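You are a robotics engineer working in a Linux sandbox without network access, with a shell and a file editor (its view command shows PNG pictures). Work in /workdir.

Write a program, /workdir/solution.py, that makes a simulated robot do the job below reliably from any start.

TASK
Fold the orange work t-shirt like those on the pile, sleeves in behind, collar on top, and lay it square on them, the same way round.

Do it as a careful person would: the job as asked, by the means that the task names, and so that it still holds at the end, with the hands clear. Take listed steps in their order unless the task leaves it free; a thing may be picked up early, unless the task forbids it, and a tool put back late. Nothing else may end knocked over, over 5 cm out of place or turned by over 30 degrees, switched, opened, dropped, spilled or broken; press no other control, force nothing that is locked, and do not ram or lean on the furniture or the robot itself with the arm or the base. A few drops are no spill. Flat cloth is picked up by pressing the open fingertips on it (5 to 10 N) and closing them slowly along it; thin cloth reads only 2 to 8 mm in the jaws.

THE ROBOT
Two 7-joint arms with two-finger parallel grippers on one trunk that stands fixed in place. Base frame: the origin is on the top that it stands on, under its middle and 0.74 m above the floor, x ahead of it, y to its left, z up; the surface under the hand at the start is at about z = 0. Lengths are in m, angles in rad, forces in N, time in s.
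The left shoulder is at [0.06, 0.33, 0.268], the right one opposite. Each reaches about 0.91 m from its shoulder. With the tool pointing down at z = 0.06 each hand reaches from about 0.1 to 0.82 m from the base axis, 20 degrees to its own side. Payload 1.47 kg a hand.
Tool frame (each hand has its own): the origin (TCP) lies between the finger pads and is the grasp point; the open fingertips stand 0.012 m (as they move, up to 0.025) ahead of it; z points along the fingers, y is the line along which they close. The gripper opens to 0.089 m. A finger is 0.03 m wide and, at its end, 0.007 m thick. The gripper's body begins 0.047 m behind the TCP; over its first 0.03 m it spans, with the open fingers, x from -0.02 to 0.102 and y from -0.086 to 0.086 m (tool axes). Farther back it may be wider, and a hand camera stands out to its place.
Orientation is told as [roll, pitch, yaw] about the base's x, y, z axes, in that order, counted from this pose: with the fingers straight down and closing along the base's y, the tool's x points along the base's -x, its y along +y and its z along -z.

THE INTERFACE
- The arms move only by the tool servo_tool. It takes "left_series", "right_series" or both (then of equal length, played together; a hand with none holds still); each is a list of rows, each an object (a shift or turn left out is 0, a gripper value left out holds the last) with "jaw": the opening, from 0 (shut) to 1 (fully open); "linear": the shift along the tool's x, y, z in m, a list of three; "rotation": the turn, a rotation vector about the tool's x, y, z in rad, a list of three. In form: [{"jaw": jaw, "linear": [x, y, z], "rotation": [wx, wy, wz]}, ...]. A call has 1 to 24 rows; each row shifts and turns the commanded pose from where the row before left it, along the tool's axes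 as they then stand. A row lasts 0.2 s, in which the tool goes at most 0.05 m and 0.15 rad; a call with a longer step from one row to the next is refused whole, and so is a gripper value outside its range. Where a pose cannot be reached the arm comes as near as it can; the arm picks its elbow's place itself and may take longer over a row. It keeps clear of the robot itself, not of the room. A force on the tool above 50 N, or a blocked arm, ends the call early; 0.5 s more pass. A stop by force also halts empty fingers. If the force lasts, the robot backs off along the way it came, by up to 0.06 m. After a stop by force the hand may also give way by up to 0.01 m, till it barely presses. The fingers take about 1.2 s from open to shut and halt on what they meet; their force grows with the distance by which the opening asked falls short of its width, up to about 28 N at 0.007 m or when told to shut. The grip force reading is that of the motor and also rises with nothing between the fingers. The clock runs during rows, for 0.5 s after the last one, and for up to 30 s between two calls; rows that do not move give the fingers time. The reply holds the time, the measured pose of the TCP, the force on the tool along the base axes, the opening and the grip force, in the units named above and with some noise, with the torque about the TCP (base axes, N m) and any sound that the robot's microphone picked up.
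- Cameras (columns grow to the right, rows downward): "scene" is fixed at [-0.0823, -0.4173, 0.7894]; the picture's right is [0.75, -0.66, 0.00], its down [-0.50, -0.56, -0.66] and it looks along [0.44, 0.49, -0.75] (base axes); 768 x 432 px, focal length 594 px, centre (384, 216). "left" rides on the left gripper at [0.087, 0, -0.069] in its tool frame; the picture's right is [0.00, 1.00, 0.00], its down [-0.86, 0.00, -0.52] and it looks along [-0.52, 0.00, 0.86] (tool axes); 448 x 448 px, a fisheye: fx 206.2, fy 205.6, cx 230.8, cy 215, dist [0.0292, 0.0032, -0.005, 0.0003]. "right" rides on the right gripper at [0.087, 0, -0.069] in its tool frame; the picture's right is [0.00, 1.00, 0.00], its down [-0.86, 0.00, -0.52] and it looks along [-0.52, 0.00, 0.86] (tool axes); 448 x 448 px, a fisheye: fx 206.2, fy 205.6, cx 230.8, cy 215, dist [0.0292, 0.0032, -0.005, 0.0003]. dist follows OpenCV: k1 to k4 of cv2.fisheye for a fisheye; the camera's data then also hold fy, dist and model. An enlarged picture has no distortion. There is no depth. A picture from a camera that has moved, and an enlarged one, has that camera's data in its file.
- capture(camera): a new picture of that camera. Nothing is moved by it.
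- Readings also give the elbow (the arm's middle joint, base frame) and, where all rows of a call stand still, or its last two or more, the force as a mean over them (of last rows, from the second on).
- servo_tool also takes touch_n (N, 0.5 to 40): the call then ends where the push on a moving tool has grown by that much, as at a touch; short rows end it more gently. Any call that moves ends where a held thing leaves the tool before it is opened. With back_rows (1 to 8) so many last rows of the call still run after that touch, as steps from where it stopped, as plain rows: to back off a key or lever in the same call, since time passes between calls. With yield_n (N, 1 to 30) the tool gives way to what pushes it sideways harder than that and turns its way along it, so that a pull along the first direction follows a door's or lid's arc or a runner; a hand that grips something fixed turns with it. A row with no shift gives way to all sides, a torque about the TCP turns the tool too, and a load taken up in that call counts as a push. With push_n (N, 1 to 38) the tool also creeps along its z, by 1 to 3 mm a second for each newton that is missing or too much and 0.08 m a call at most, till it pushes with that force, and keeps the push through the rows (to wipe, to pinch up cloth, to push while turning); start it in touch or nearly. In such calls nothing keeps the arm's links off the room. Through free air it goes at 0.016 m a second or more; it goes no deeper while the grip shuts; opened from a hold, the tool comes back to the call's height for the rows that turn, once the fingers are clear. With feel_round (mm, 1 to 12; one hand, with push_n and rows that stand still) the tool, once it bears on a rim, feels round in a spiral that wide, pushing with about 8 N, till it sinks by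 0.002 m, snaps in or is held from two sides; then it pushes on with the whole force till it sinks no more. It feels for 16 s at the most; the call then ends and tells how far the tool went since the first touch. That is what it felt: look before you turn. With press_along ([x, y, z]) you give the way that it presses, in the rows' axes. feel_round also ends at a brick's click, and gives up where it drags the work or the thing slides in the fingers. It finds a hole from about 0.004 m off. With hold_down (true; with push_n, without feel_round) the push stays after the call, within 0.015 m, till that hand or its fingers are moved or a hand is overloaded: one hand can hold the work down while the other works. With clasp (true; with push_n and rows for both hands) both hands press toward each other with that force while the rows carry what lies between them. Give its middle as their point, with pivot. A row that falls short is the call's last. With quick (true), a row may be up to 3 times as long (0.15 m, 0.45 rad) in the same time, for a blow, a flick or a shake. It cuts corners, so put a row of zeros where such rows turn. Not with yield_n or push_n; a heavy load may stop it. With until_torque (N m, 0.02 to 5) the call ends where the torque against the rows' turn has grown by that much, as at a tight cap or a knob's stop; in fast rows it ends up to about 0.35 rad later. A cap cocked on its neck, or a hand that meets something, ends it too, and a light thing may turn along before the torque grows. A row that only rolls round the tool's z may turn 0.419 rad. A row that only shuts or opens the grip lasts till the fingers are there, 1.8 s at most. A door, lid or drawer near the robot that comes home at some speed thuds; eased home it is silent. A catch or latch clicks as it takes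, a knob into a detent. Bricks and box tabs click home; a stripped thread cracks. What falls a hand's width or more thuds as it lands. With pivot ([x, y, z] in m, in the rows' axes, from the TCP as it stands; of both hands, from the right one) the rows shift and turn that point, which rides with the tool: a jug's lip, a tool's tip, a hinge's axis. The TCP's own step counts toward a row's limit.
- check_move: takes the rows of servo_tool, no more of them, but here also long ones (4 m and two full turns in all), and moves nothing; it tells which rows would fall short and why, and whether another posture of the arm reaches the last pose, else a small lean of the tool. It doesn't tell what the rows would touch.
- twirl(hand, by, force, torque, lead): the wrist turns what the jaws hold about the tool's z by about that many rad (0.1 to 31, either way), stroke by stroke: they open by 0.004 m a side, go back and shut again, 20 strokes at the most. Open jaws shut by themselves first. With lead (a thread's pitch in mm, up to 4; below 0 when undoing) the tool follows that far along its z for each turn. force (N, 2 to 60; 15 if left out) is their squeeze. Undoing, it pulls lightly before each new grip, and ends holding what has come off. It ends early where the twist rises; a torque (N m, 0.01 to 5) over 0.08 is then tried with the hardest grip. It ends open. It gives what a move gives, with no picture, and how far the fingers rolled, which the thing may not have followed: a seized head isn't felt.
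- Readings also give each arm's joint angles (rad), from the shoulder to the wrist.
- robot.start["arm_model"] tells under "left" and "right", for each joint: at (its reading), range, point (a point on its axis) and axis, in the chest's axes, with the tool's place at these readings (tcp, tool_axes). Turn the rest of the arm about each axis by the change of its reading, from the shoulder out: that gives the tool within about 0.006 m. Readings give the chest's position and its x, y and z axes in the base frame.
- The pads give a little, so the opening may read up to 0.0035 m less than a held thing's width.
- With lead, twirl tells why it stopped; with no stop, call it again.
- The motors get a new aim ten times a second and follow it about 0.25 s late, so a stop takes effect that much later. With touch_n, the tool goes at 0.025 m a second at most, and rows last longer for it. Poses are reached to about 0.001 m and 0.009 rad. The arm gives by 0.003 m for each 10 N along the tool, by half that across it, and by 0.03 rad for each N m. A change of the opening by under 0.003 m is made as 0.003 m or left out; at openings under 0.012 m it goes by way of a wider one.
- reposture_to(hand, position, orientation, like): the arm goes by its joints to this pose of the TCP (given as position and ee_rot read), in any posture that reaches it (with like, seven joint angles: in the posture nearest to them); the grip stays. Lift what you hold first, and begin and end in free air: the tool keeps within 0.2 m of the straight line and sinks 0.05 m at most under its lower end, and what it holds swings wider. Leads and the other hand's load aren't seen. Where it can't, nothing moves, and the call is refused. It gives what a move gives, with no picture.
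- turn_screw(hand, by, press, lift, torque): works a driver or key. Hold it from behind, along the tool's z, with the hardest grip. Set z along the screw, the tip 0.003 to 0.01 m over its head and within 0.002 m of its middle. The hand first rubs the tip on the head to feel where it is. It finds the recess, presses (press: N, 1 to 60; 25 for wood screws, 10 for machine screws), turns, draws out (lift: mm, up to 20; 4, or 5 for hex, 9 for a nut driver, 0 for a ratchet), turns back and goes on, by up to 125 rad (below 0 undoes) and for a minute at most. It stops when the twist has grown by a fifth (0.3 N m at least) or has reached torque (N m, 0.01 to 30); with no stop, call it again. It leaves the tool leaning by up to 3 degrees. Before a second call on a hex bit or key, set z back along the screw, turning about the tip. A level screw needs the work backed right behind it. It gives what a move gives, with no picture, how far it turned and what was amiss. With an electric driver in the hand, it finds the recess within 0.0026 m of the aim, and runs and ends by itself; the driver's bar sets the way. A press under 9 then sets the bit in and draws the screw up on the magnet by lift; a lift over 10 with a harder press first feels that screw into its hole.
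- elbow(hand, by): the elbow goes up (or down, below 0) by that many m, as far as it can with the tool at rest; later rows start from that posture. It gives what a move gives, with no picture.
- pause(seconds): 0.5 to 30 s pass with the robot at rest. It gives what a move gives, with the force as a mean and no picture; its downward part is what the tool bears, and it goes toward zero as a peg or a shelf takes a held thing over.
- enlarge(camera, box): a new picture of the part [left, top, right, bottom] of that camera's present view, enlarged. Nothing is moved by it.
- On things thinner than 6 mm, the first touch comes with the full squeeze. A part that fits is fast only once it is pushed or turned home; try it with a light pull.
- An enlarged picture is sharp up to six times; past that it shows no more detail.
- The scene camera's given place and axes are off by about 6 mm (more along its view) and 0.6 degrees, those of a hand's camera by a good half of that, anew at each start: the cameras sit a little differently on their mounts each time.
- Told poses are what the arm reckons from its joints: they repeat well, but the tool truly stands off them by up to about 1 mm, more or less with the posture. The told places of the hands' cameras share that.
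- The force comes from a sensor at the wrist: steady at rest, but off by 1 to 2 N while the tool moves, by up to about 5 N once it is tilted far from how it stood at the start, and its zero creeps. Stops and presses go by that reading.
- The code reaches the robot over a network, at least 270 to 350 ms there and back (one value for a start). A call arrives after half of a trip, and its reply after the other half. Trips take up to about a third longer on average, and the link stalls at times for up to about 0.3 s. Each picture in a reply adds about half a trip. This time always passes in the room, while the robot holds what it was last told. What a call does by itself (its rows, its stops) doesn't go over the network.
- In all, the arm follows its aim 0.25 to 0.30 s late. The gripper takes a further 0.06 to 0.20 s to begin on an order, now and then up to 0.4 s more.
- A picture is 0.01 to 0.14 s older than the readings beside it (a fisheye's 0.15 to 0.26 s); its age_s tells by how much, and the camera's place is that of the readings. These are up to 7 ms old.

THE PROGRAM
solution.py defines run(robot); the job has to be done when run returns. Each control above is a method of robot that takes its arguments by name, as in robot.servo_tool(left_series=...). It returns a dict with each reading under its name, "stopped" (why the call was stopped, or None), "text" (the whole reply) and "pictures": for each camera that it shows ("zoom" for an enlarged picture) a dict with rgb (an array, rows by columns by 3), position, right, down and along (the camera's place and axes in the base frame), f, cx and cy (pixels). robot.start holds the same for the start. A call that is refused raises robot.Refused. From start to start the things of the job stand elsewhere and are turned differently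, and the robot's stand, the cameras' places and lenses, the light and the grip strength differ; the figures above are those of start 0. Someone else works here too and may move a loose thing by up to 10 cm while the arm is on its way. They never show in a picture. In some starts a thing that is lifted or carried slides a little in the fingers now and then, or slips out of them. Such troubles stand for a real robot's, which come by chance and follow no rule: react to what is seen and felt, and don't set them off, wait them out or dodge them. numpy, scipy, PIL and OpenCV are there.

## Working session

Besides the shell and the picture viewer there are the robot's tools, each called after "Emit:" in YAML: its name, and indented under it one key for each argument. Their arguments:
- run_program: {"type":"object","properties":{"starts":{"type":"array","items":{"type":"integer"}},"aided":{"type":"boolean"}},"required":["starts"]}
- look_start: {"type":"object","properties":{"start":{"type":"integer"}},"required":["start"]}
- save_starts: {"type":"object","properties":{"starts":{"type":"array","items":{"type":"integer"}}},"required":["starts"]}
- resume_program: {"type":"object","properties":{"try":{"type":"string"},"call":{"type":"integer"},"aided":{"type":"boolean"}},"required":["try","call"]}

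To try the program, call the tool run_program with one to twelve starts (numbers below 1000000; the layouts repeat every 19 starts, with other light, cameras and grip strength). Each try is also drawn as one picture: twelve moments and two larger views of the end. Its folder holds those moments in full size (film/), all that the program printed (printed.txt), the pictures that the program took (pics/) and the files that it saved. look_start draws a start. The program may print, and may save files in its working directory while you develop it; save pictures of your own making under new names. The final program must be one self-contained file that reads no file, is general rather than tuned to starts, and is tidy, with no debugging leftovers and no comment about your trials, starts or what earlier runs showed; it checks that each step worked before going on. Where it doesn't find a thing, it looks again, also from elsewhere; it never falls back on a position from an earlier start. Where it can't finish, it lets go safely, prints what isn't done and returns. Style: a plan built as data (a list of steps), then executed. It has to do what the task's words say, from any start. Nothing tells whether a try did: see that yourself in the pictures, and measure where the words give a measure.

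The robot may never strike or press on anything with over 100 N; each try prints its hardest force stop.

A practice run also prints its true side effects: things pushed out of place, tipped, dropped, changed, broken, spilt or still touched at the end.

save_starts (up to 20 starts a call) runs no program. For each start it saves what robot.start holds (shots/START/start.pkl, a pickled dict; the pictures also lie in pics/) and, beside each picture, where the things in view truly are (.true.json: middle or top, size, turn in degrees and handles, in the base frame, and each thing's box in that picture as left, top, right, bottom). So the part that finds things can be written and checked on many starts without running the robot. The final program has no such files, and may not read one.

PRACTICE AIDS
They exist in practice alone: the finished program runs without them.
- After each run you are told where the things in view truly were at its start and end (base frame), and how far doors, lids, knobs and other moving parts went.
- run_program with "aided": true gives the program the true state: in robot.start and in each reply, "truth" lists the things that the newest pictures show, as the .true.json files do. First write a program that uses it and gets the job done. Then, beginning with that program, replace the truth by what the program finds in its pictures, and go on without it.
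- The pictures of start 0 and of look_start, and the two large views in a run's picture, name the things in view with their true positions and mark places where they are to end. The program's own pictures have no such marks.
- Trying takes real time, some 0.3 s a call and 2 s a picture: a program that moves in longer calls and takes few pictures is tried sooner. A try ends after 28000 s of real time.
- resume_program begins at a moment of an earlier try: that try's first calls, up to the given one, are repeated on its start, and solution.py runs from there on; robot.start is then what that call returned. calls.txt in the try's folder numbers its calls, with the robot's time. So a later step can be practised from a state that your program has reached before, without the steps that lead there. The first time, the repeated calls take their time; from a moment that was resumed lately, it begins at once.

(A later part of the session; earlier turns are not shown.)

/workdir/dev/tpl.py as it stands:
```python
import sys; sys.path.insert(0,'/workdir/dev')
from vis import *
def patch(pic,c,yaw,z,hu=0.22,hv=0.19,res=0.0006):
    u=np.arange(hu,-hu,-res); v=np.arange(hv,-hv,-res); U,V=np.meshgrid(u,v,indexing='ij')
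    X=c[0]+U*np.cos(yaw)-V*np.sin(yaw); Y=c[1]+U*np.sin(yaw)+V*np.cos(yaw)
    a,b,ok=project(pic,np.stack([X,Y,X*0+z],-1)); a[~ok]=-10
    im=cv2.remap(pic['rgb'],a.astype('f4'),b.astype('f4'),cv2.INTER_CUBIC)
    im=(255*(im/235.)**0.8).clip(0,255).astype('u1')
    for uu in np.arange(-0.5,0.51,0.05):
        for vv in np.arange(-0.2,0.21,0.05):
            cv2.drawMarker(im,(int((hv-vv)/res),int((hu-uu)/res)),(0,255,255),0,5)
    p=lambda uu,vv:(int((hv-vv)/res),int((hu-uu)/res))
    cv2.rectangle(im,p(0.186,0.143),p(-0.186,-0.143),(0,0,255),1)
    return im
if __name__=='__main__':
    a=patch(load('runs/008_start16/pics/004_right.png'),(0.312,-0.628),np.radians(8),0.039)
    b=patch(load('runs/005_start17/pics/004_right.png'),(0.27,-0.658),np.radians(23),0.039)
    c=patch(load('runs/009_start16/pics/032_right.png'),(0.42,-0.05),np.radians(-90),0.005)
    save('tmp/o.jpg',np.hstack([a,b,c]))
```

View /workdir/tmp/o1.jpg

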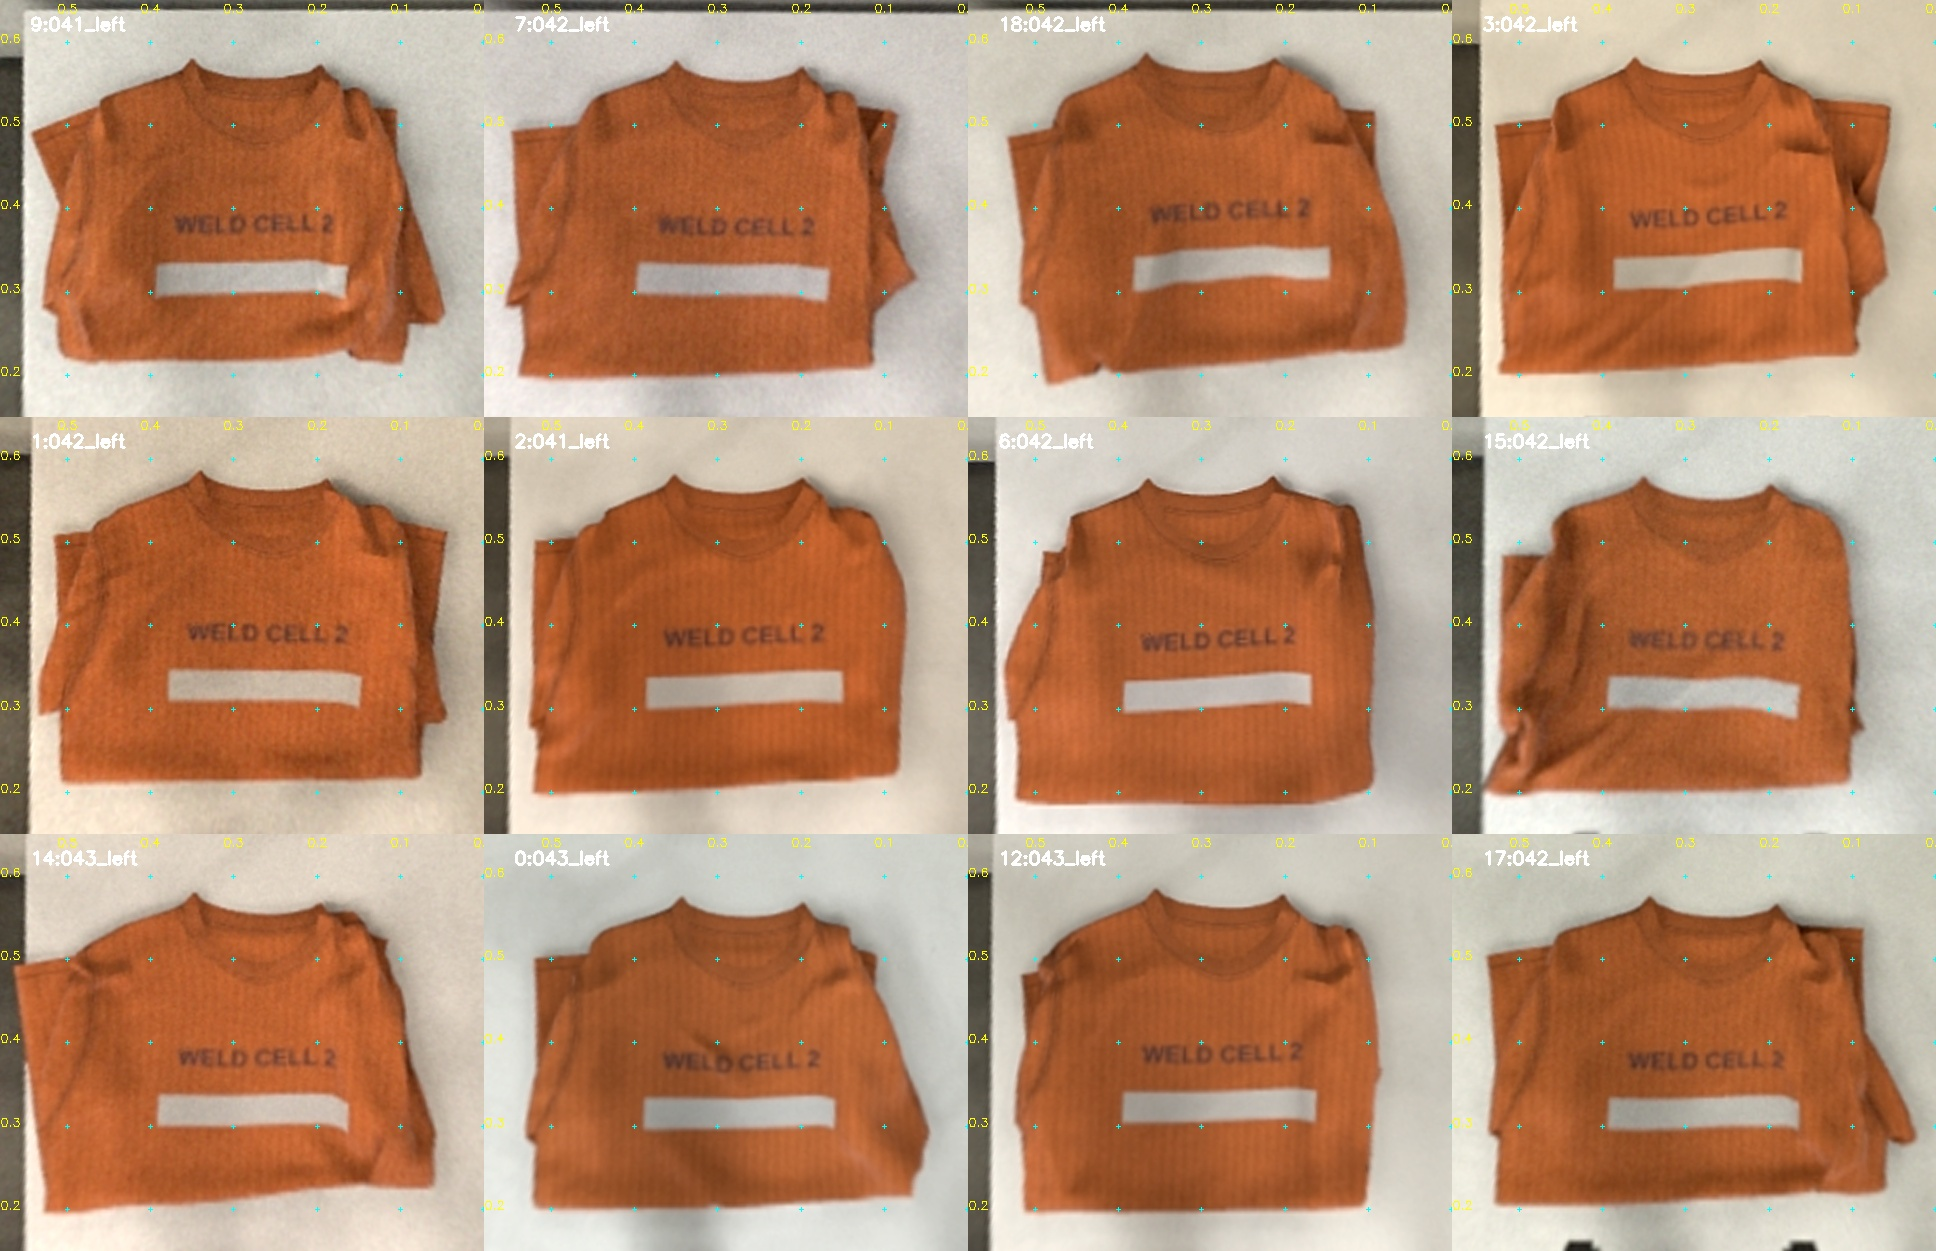

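View /workdir/tmp/o.jpg

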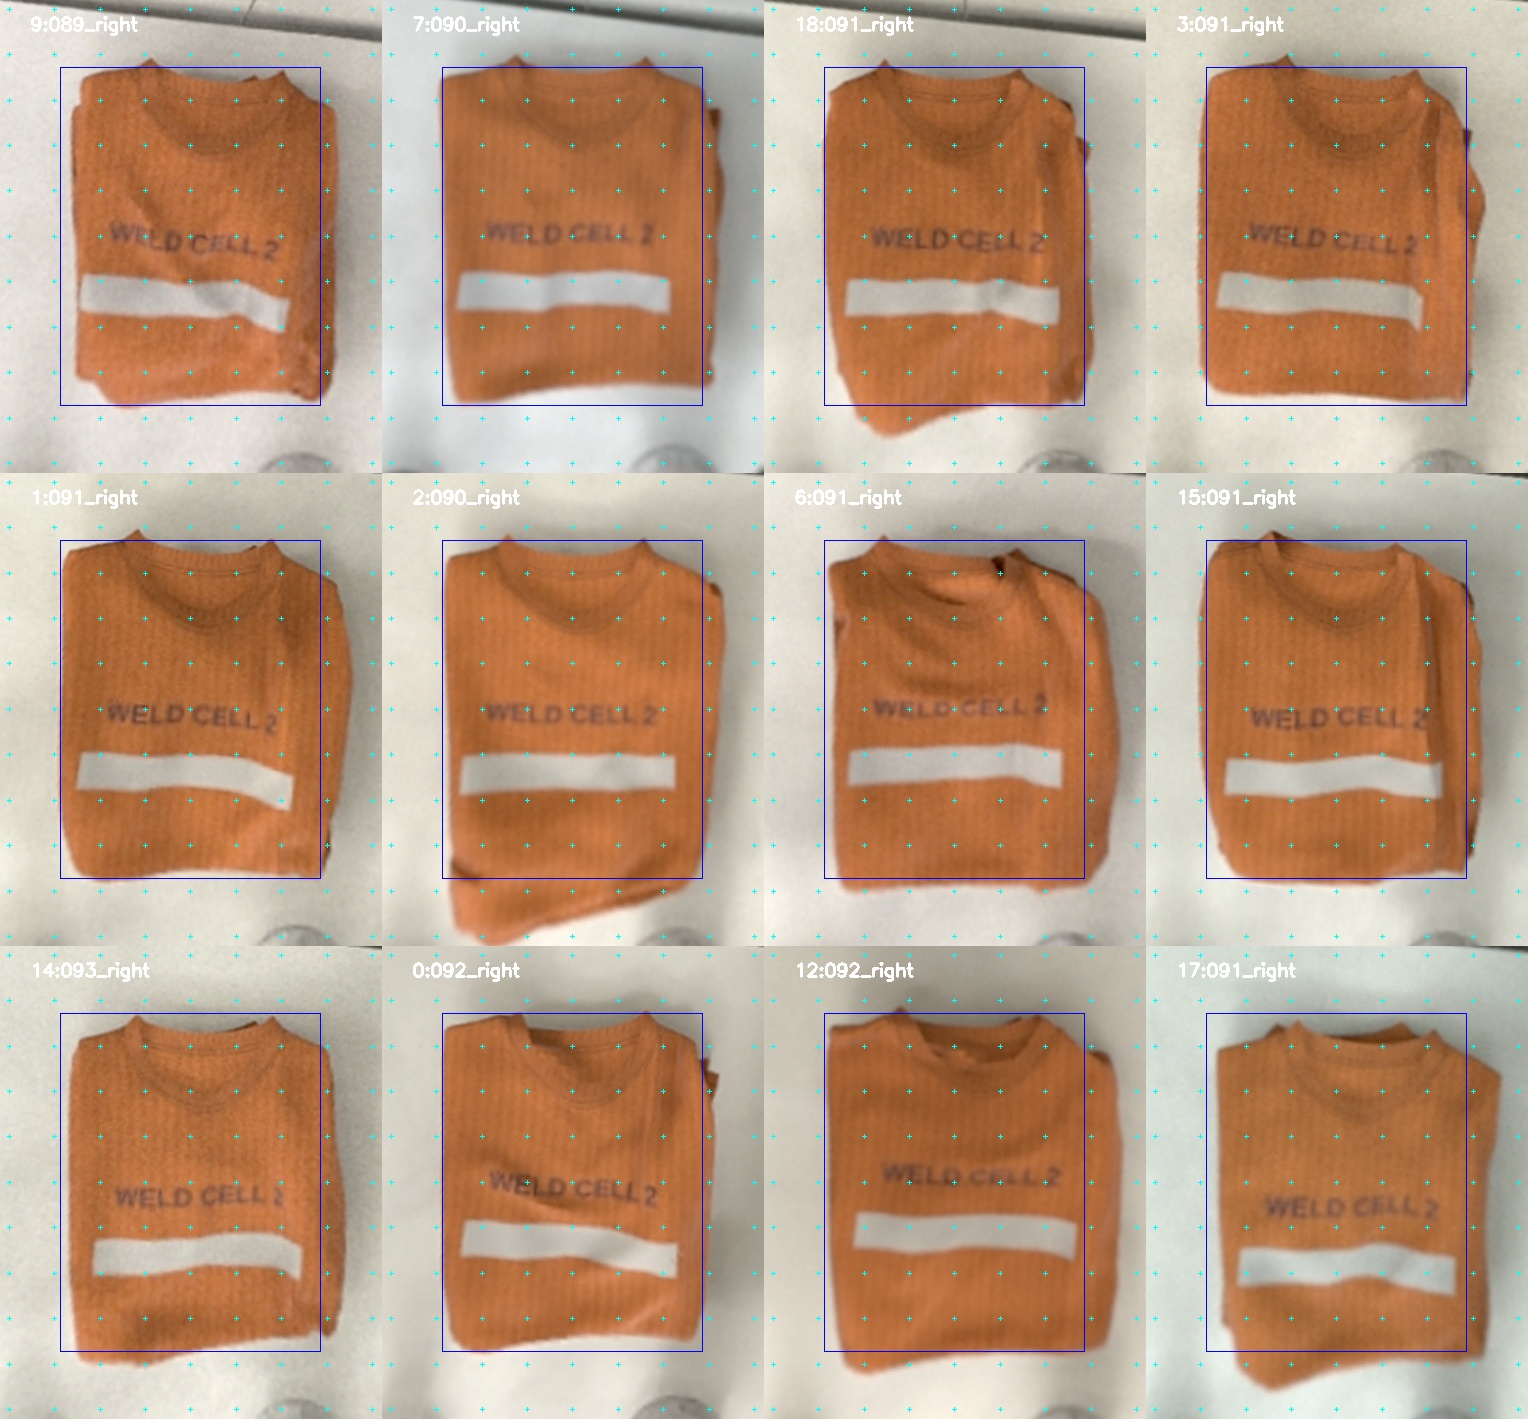

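```bash
cd /workdir && python3 dev/sel.py raw 016 4 left _peek.*fold_onto 0,1,2,3 7 14 3 2; cp tmp/o.jpg tmp/o1.jpg;  python3 dev/sel.py raw 016 4 right _peek.*fold_onto 0,1,2,3 7 18 17 2
```

```text
(no output)
```

View /workdir/tmp/o1.jpg

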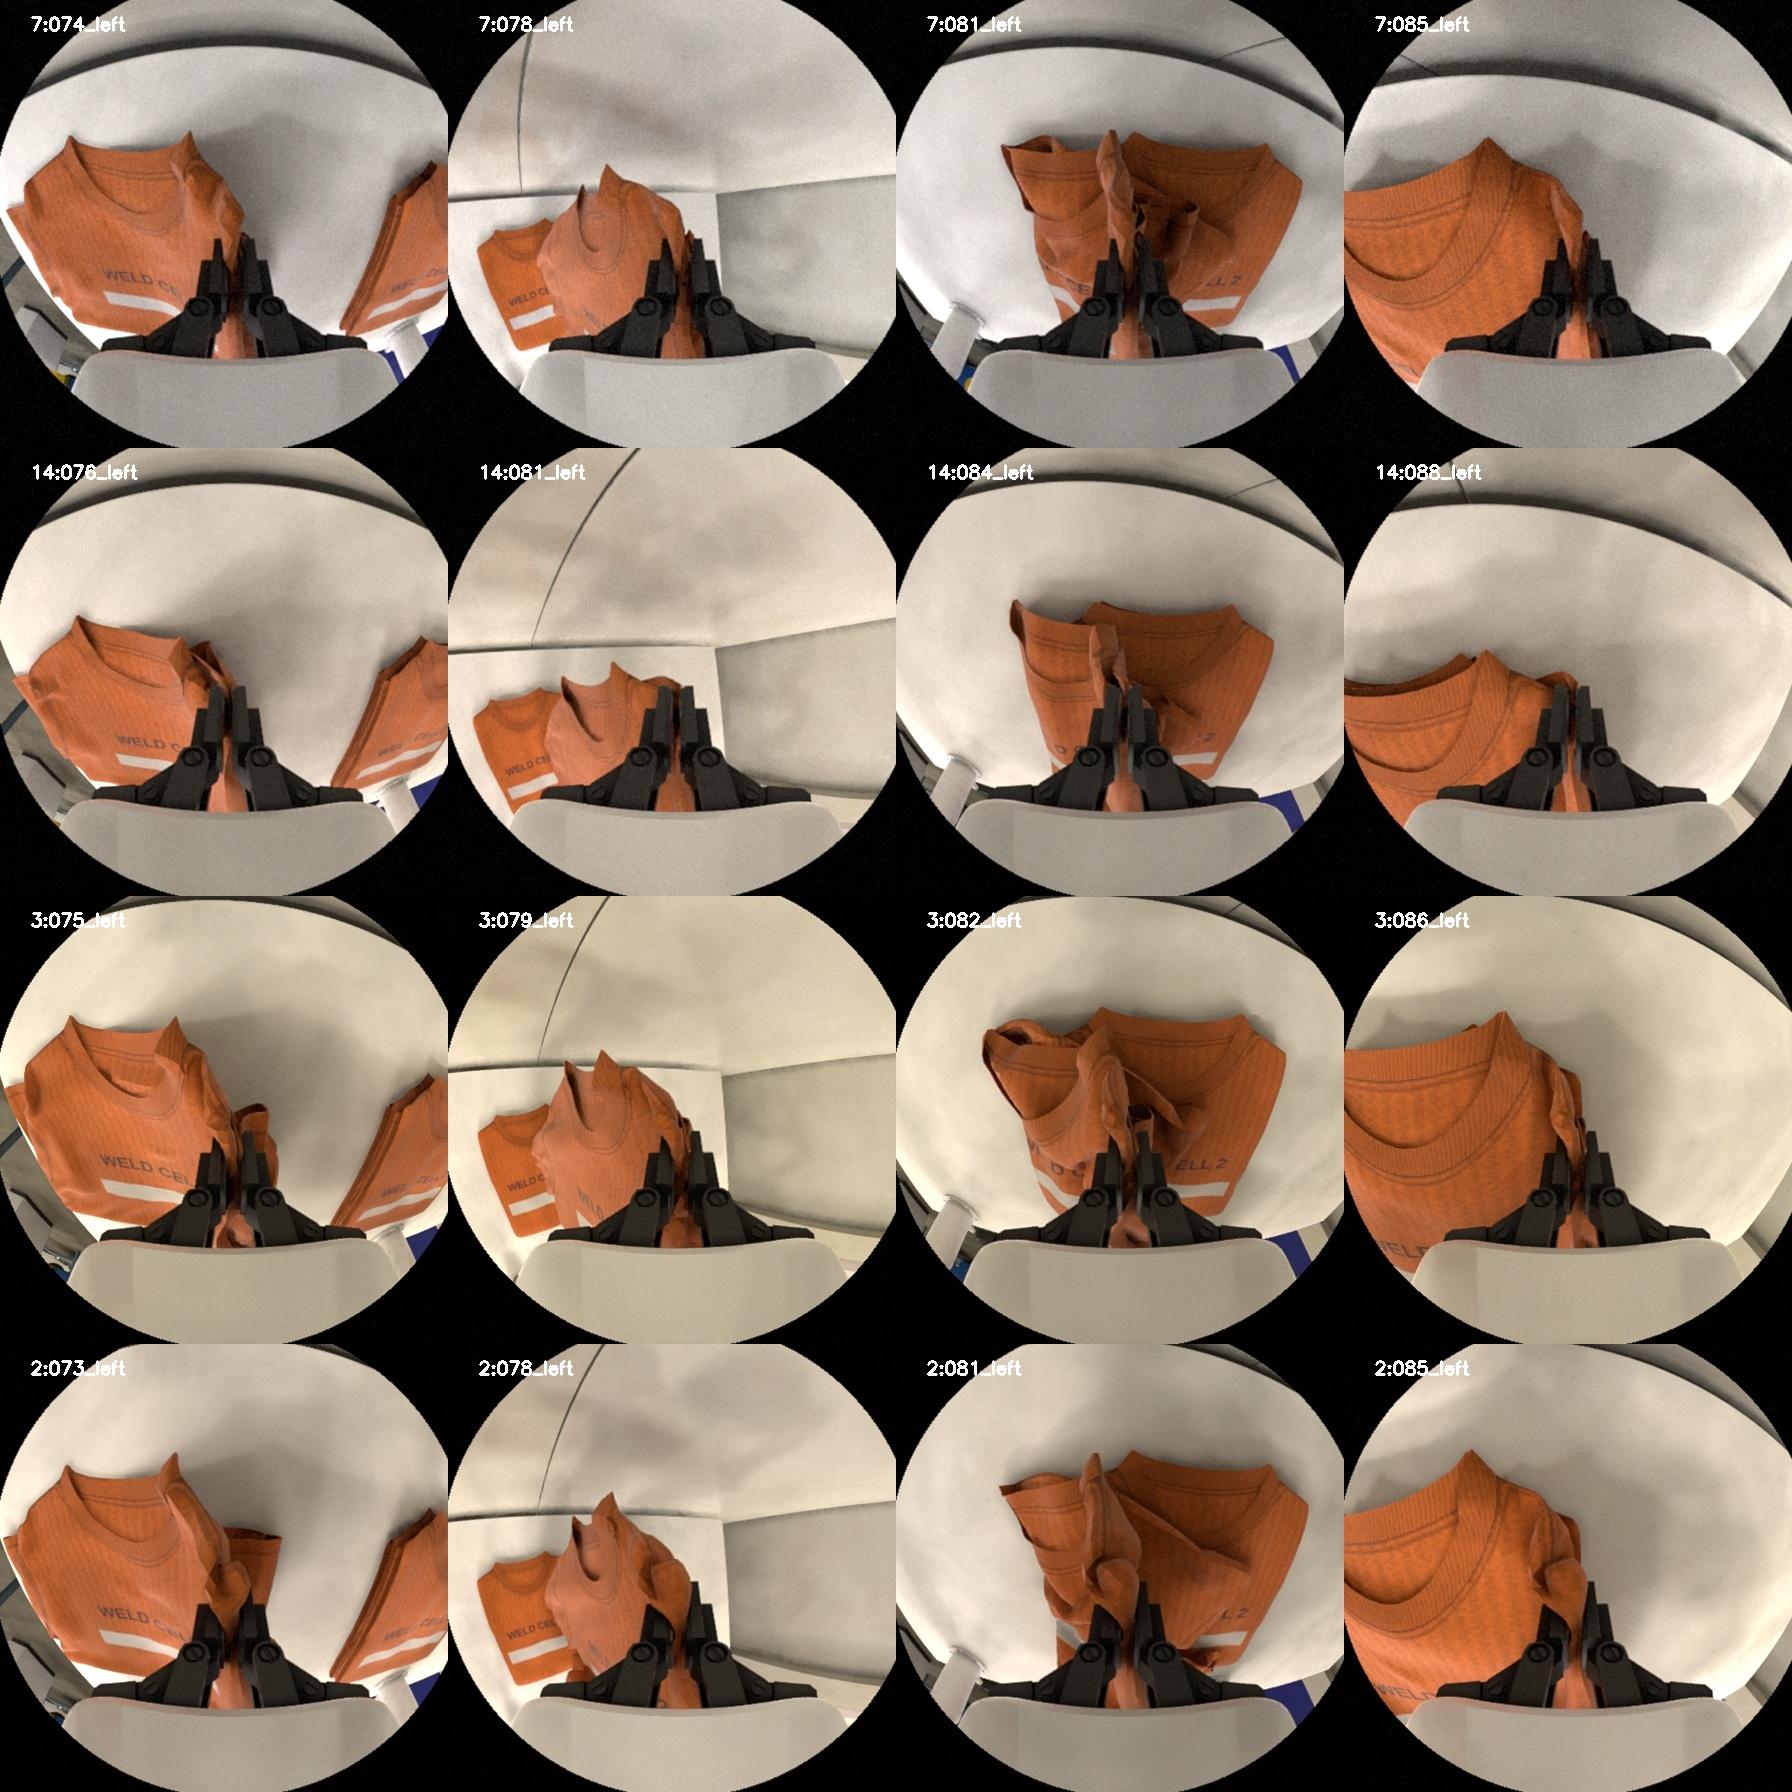

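View /workdir/tmp/o.jpg

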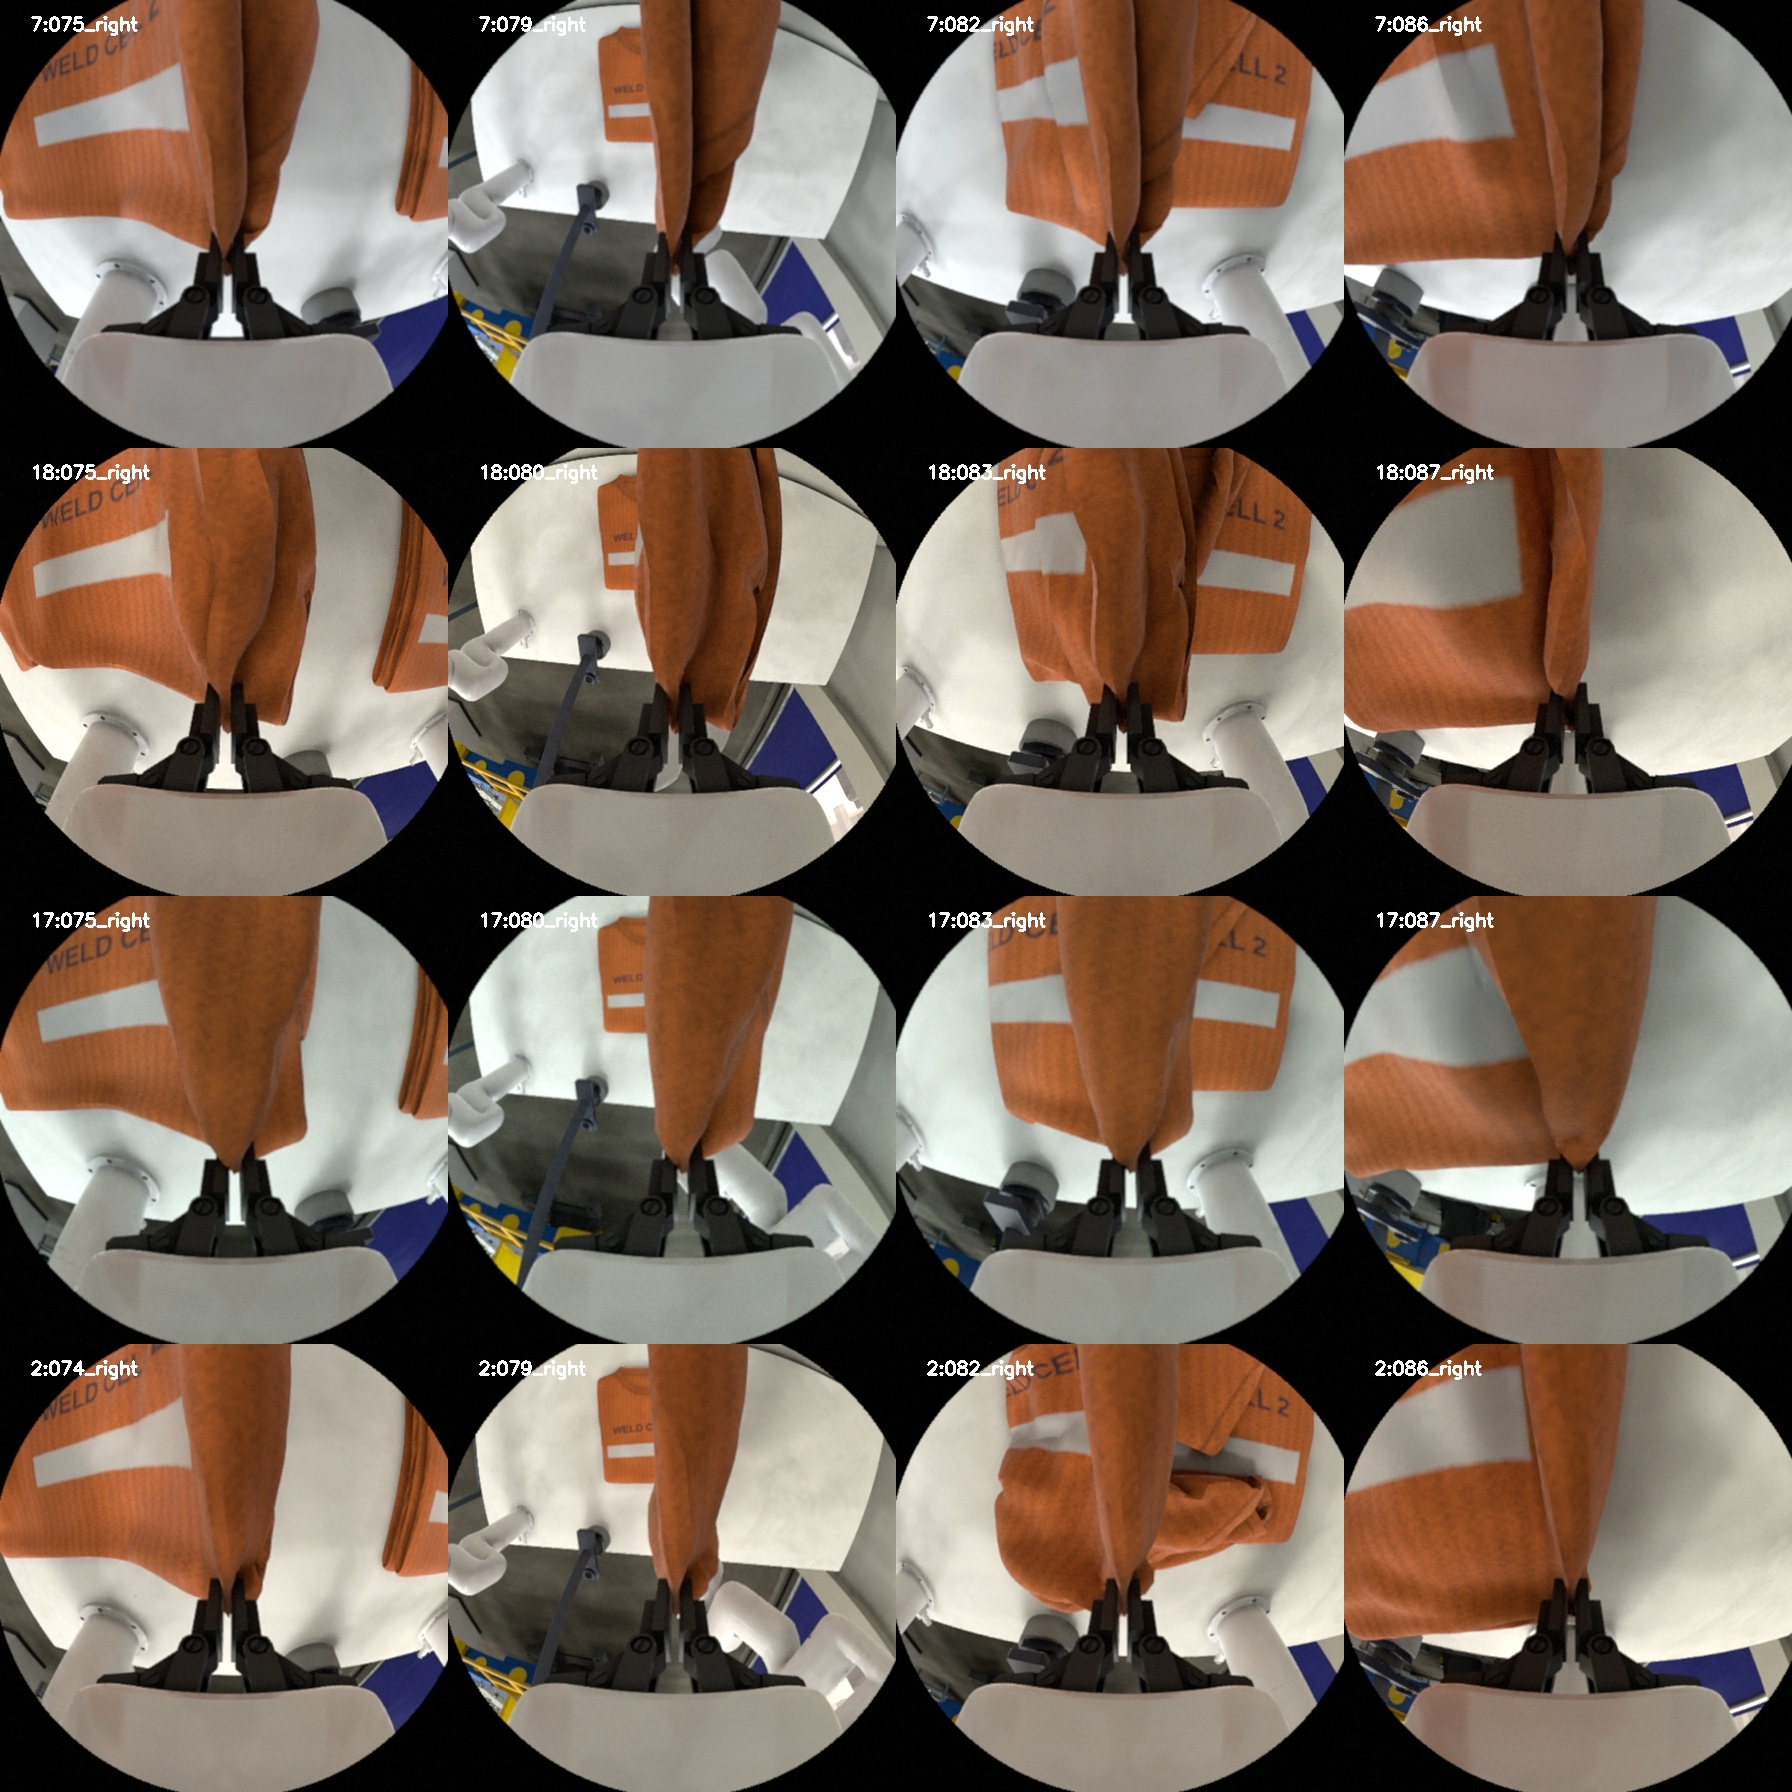

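```bash
cd /workdir && ls && ls dev && cat dev/c1_base.py
```

```text
dev
pics
runs
shots
solution.py
start0
tmp
build.sh
c1_base.py
c2_job.py
dbg.py
e1.py
e2.py
e3.py
e4.py
e5.py
e6.py
e7.py
e7a.py
e8.py
heap.py
keys.py
kin.py
last.py
lib0.py
lib1.py
lib2.py
lib3.py
lib4.py
mock.py
mock2.py
mont.py
nth.py
pp.py
sel.py
stack.py
tops.py
tpl.py
v15.py
v16.py
vis.py
"""Fold the orange work t-shirt and lay it square on the pile.

The shirt is spread out face up, folded in half with the hem behind, and then
lowered onto the pile so that both of its sides fold in behind it. That last fold
takes two hands and the left one cannot reach the pile, so the pile is slid over
for it and slid back afterwards.

On a shirt, u runs toward the collar and v to the left of that. Metres and radians.
"""
from dataclasses import dataclass, replace

import cv2
import numpy as np
from scipy import ndimage
from scipy.spatial.transform import Rotation

PI = np.pi
QUARTER = PI / 2


class Trouble(Exception):
    """A step did not work."""


# ---------------------------------------------------------------- plane geometry

def heading(angle):
    return np.array([np.cos(angle), np.sin(angle)])


def angle_of(vector):
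    return float(np.arctan2(vector[1], vector[0]))


def left_of(vector):
    return np.array([-vector[1], vector[0]])


def cross(a, b):
    return a[..., 0] * b[..., 1] - a[..., 1] * b[..., 0]


def distance(a, b):
    return np.linalg.norm(np.subtract(a, b), axis=-1)


def at(xy, z):
    return np.array([xy[0], xy[1], z], float)


def wrap(angle, near, period=2 * PI):
    """The equivalent angle that lies closest to near."""
    return near + (angle - near + period / 2) % period - period / 2


class Frame:
    """A place and a direction on the table, with the outline of what lies there."""

    def __init__(self, origin, angle, outline=None):
        self.origin, self.angle, self.outline = np.array(origin, float), angle, outline
        self.u = heading(angle)
        self.v = left_of(self.u)

    def world(self, u, v):
        return self.origin + u * self.u + v * self.v

    def local(self, points):
        return (np.asarray(points) - self.origin) @ np.stack([self.u, self.v], 1)

    def span(self, axis, offset):
        """Where a line along u (axis 0) or v (axis 1) enters and leaves the outline."""
        points = self.local(self.outline)
        hits = points[np.abs(points[:, 1 - axis] - offset) < 0.004, axis]
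        if not len(hits):
            raise Trouble("the shirt's outline is not as it should be")
        return hits.min(), hits.max()


# ---------------------------------------------------------------- seeing

CELL = 0.002
GRID = np.stack(np.meshgrid(np.arange(0.76, -0.14, -CELL), np.arange(0.8, -1.1, -CELL), indexing="ij"), -1)


def colours(picture, points, height):
    """What a hand camera's picture shows at these table places; black where it doesn't."""
    rays = np.dstack([points, np.full(points.shape[:2], height)]) - picture["position"]
    x, y, z = (rays @ np.asarray(picture[axis]) for axis in ("right", "down", "along"))
    radius = np.hypot(x, y) + 1e-12
    theta = np.arctan2(radius, z)
    bent = theta * (1 + sum(k * theta ** (2 * n + 2) for n, k in enumerate(picture["dist"])))
    column = np.where(theta < 1.1, picture["cx"] + picture["f"] * bent * x / radius, -10)
    row = picture["cy"] + picture["fy"] * bent * y / radius
    return cv2.remap(picture["rgb"], column.astype("f4"), row.astype("f4"), cv2.INTER_CUBIC)


def orange(picture, height, points=GRID):
    """Which of these table places show orange cloth."""
    def warmth(rgb):
        return (rgb[..., 0] - rgb[..., 2]) / (rgb.sum(2) + 15)

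    whole = picture["rgb"].astype("f4")
    plain = (whole.sum(2) > 200) & (warmth(whole) < 0.2)
    cast = np.median(warmth(whole)[plain]) if plain.any() else 0.0
    rgb = cv2.GaussianBlur(colours(picture, points, height).astype("f4"), (0, 0), 0.8)
    return (warmth(rgb) > cast + 0.17) & (rgb[..., 0] > 1.25 * rgb[..., 1])


def morph(mask, operation, size):
    kernel = cv2.getStructuringElement(cv2.MORPH_ELLIPSE, (size, size))
    return cv2.morphologyEx(mask.astype("u1"), operation, kernel) > 0


def regions(mask, least_area):
    labels, count = ndimage.label(mask)
    areas = np.bincount(labels.ravel()) * CELL ** 2
    return [labels == n for n in range(1, count + 1) if areas[n] > least_area]


def patches(mask):
    return regions(ndimage.binary_fill_holes(morph(mask, cv2.MORPH_OPEN, 3)), 0.02)


def outline_of(patch):
    """The patch's edge, anticlockwise, as points one cell apart."""
    contours, _ = cv2.findContours(patch.astype("u1"), cv2.RETR_EXTERNAL, cv2.CHAIN_APPROX_NONE)
    columns, rows = max(contours, key=len)[:, 0].T
    points = ndimage.gaussian_filter1d(GRID[rows, columns], 1.0, axis=0, mode="wrap")
    if cross(points, np.roll(points, -1, 0)).sum() < 0:
        points = points[::-1]
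    points = np.vstack([points, points[:1]])
    run = np.r_[0, np.cumsum(distance(points[1:], points[:-1]))]
    return np.stack([np.interp(np.arange(0, run[-1], CELL), run, points[:, k]) for k in (0, 1)], 1)


def edge_at(outline, index, further=0.0):
    """The point that far along the outline from index, and the way into the cloth there."""
    stretch = outline[(index + round(further / CELL) + np.arange(-8, 9)) % len(outline)]
    return stretch.mean(0), left_of(heading(angle_of(stretch[-1] - stretch[0])))


def find_edge(picture, length):
    """An edge of this length between two square corners of the nearest cloth: (outline, index of its end)."""
    cloths = patches(orange(picture, 0.003))
    if not cloths:
        return None
    outline = outline_of(min(cloths, key=lambda patch: distance(GRID[patch], picture["position"][:2]).min()))
    reach = round(0.04 / CELL)
    before, after = outline - np.roll(outline, reach, 0), np.roll(outline, -reach, 0) - outline
    turn = np.arctan2(cross(before, after), (before * after).sum(1))
    sharpest = turn == ndimage.maximum_filter1d(turn, 2 * reach + 1, mode="wrap")
    corners = np.flatnonzero(sharpest & (turn > 1.1))
    for start, end in zip(corners, np.roll(corners, -1)):
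        if abs((end - start) % len(outline) * CELL - length) < 0.02 + 0.05 * length and abs(turn[end] - QUARTER) < 0.3:
            return outline, end
    return None


def stripes(mask):
    """The shirts' pale chest stripes, each as (region, frame across it)."""
    gaps = morph(morph(mask, cv2.MORPH_CLOSE, 27) & ~mask, cv2.MORPH_OPEN, 7)
    found = []
    for region in regions(gaps, 0.003):
        points = GRID[region]
        spread, axes = np.linalg.eigh(np.cov(points.T))
        width, length = np.sqrt(12 * spread)
        if 0.16 < length < 0.27 and 0.022 < width < 0.06:
            found.append((region, Frame(points.mean(0), angle_of(axes[:, 0]))))
    return found


def find_front(picture, height, near, within=0.2):
    """The shirt front whose stripe is nearest to a place, as a frame on that stripe."""
    mask = orange(picture, height)
    for region, stripe in sorted(stripes(mask), key=lambda s: distance(s[1].origin, near)):
        if distance(stripe.origin, near) > within:
            break
        for patch in patches(mask | morph(region, cv2.MORPH_DILATE, 5)):
            if patch[region].any():
                outline = outline_of(patch)
                ways = [Frame(stripe.origin, wrap(stripe.angle + turn, 0), outline) for turn in (0, PI)]
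                return min(ways, key=lambda front: abs(front.span(0, 0)[1] - COLLAR))
    return None


def share_of_cloth(picture, frame, us, vs, height=0.003):
    """How much of a rectangle in this frame shows orange cloth."""
    u, v = np.meshgrid(np.arange(*us, CELL / 2), np.arange(*vs, CELL / 2))
    return orange(picture, height, frame.world(u[..., None], v[..., None])).mean()


# ---------------------------------------------------------------- moving

HANDS = ("left", "right")
SHOULDERS = {"left": np.array([0.06, 0.33, 0.268]), "right": np.array([0.06, -0.33, 0.268])}
TOOL_DOWN = np.diag([-1.0, 1.0, -1.0])
WIDE = 0.0887
PLUMB = (0.0, 0.0)


@dataclass
class Pose:
    """Yaw counts on past a full turn, as the wrist does. The fingers are swung toward lean."""
    point: tuple
    yaw: float
    opening: float = None
    lean: tuple = None

    def rotation(self):
        swing = Rotation.from_rotvec([self.lean[1], -self.lean[0], 0.0])
        return (swing * Rotation.from_euler("z", self.yaw)).as_matrix() @ TOOL_DOWN

    def moved(self, shift, **changes):
        return replace(self, point=np.add(self.point, shift), **changes)


def needed_lean(hand, point):
    """The least lean with which the arm is neither stretched nor folded up at this point."""
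    x, y, z = np.subtract(point, SHOULDERS[hand])
    radius = np.hypot(x, y)
    lean = np.arange(-0.6, 1.6, 0.01)
    wrist_out = radius - 0.27 * np.sin(lean) - 0.076 * np.cos(lean)
    wrist_up = z + 0.27 * np.cos(lean) - 0.076 * np.sin(lean)
    strain = np.maximum(np.hypot(wrist_out, wrist_up) - 0.615, 0) + np.maximum(0.16 - wrist_out, 0) * (wrist_up < 0.35)
    return lean[np.argmin(strain + 0.006 * np.abs(lean))] * np.array([x, y]) / radius


def touch_height(pose):
    """How high the tool stands when its lowest fingertip meets the table."""
    link = (pose.opening / 2 - 0.009) / 0.055
    finger = 0.025 - 0.055 * (1 - np.sqrt(1 - link ** 2))
    return float(np.abs(pose.rotation()[2]) @ (0.012, pose.opening / 2, finger))


class Arms:
    """Moves the hands through poses in the base frame."""

    def __init__(self, robot):
        self.robot, self.reading = robot, robot.start
        self.pose = {hand: self.measured(hand) for hand in HANDS}
        self.holding = set()

    def measured(self, hand):
        point = np.array(self.reading[hand + "_position"])
        tool = Rotation.from_euler("xyz", self.reading[hand + "_ee_rot"])
        fingers = tool.apply([0, 0, -1])
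        lean = np.arccos(np.clip(-fingers[2], -1, 1)) * heading(angle_of(fingers))
        yaw = angle_of((Rotation.from_rotvec([-lean[1], lean[0], 0]) * tool).apply([1, 0, 0]))
        wrist = self.reading[hand + "_joint angles"][6] * (1 if hand == "left" else -1)
        return Pose(point, wrap(yaw, angle_of(point - SHOULDERS[hand]) + PI + wrist), None, lean)

    def look(self, hand):
        return self.robot.capture(camera=hand)["pictures"][hand]

    def push(self, hand):
        return self.reading[hand + "_force"][2]

    def grips_cloth(self, hand):
        return 0.001 < self.reading[hand + "_width"] < 0.02

    def move(self, ways, step=0.045, **options):
        """Both hands pass their n-th poses together; a hand with fewer stays at its last."""
        here = {hand: self.pose[hand] for hand in ways}
        rows = {hand: [] for hand in ways}
        for n in range(max(map(len, ways.values()))):
            there = {hand: way[min(n, len(way) - 1)] for hand, way in ways.items()}
            there = {hand: pose if pose.lean is not None else replace(pose, lean=needed_lean(hand, pose.point))
                     for hand, pose in there.items()}
            count = max(self.rows_needed(here[hand], there[hand], step) for hand in ways)
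            for hand in ways:
                rows[hand] += [self.between(here[hand], there[hand], k / count) for k in range(1, count + 1)]
            here = there
        total = len(next(iter(rows.values())))
        for part in np.array_split(np.arange(total), -(-total // 24)):
            self.play({hand: [rows[hand][k] for k in part] for hand in ways}, options)
        for hand in ways:
            if distance(self.reading[hand + "_position"], here[hand].point) > 0.02:
                raise Trouble(f"the {hand} hand did not get there")

    @staticmethod
    def between(a, b, share):
        def mix(first, second):
            return np.add(first, share * np.subtract(second, first))
        return Pose(mix(a.point, b.point), mix(a.yaw, b.yaw), b.opening, mix(a.lean, b.lean))

    @classmethod
    def rows_needed(cls, a, b, step):
        turns = Rotation.from_matrix([cls.between(a, b, k / 8).rotation() for k in range(9)])
        fastest = 8 * (turns[:-1].inv() * turns[1:]).magnitude().max()
        return max(1, int(np.ceil(max(distance(a.point, b.point) / step, fastest / 0.145) - 1e-6)))

    def play(self, poses, options):
        series = {}
        for hand, way in poses.items():
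            series[hand + "_series"] = rows = []
            for a, b in zip([self.pose[hand]] + way, way):
                axes = a.rotation().T
                rows.append({"linear": (axes @ np.subtract(b.point, a.point)).tolist(),
                             "rotation": Rotation.from_matrix(axes @ b.rotation()).as_rotvec().tolist()})
                if b.opening is not None:
                    rows[-1]["jaw"] = min(b.opening / WIDE, 1.0)
        self.reading = self.robot.servo_tool(**series, **options)
        for hand, way in poses.items():
            fell_short = self.reading["stopped"] or f"{hand} hand out of reach" in self.reading["text"]
            self.pose[hand] = self.measured(hand) if fell_short else way[-1]
        if self.reading["stopped"]:
            raise Trouble(self.reading["stopped"])
        for hand in self.holding:
            if not self.grips_cloth(hand):
                raise Trouble(f"the {hand} hand lost the shirt")

    def let_go(self, hands, then=None):
        """Open, lift clear of the cloth, and go on through the poses in then."""
        self.holding -= set(hands)
        ways = {hand: [self.pose[hand].moved((0, 0, rise), opening=0.04) for rise in (0, 0.03, 0.1)] for hand in hands}
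        self.move({hand: way + (then or {}).get(hand, []) for hand, way in ways.items()})
```

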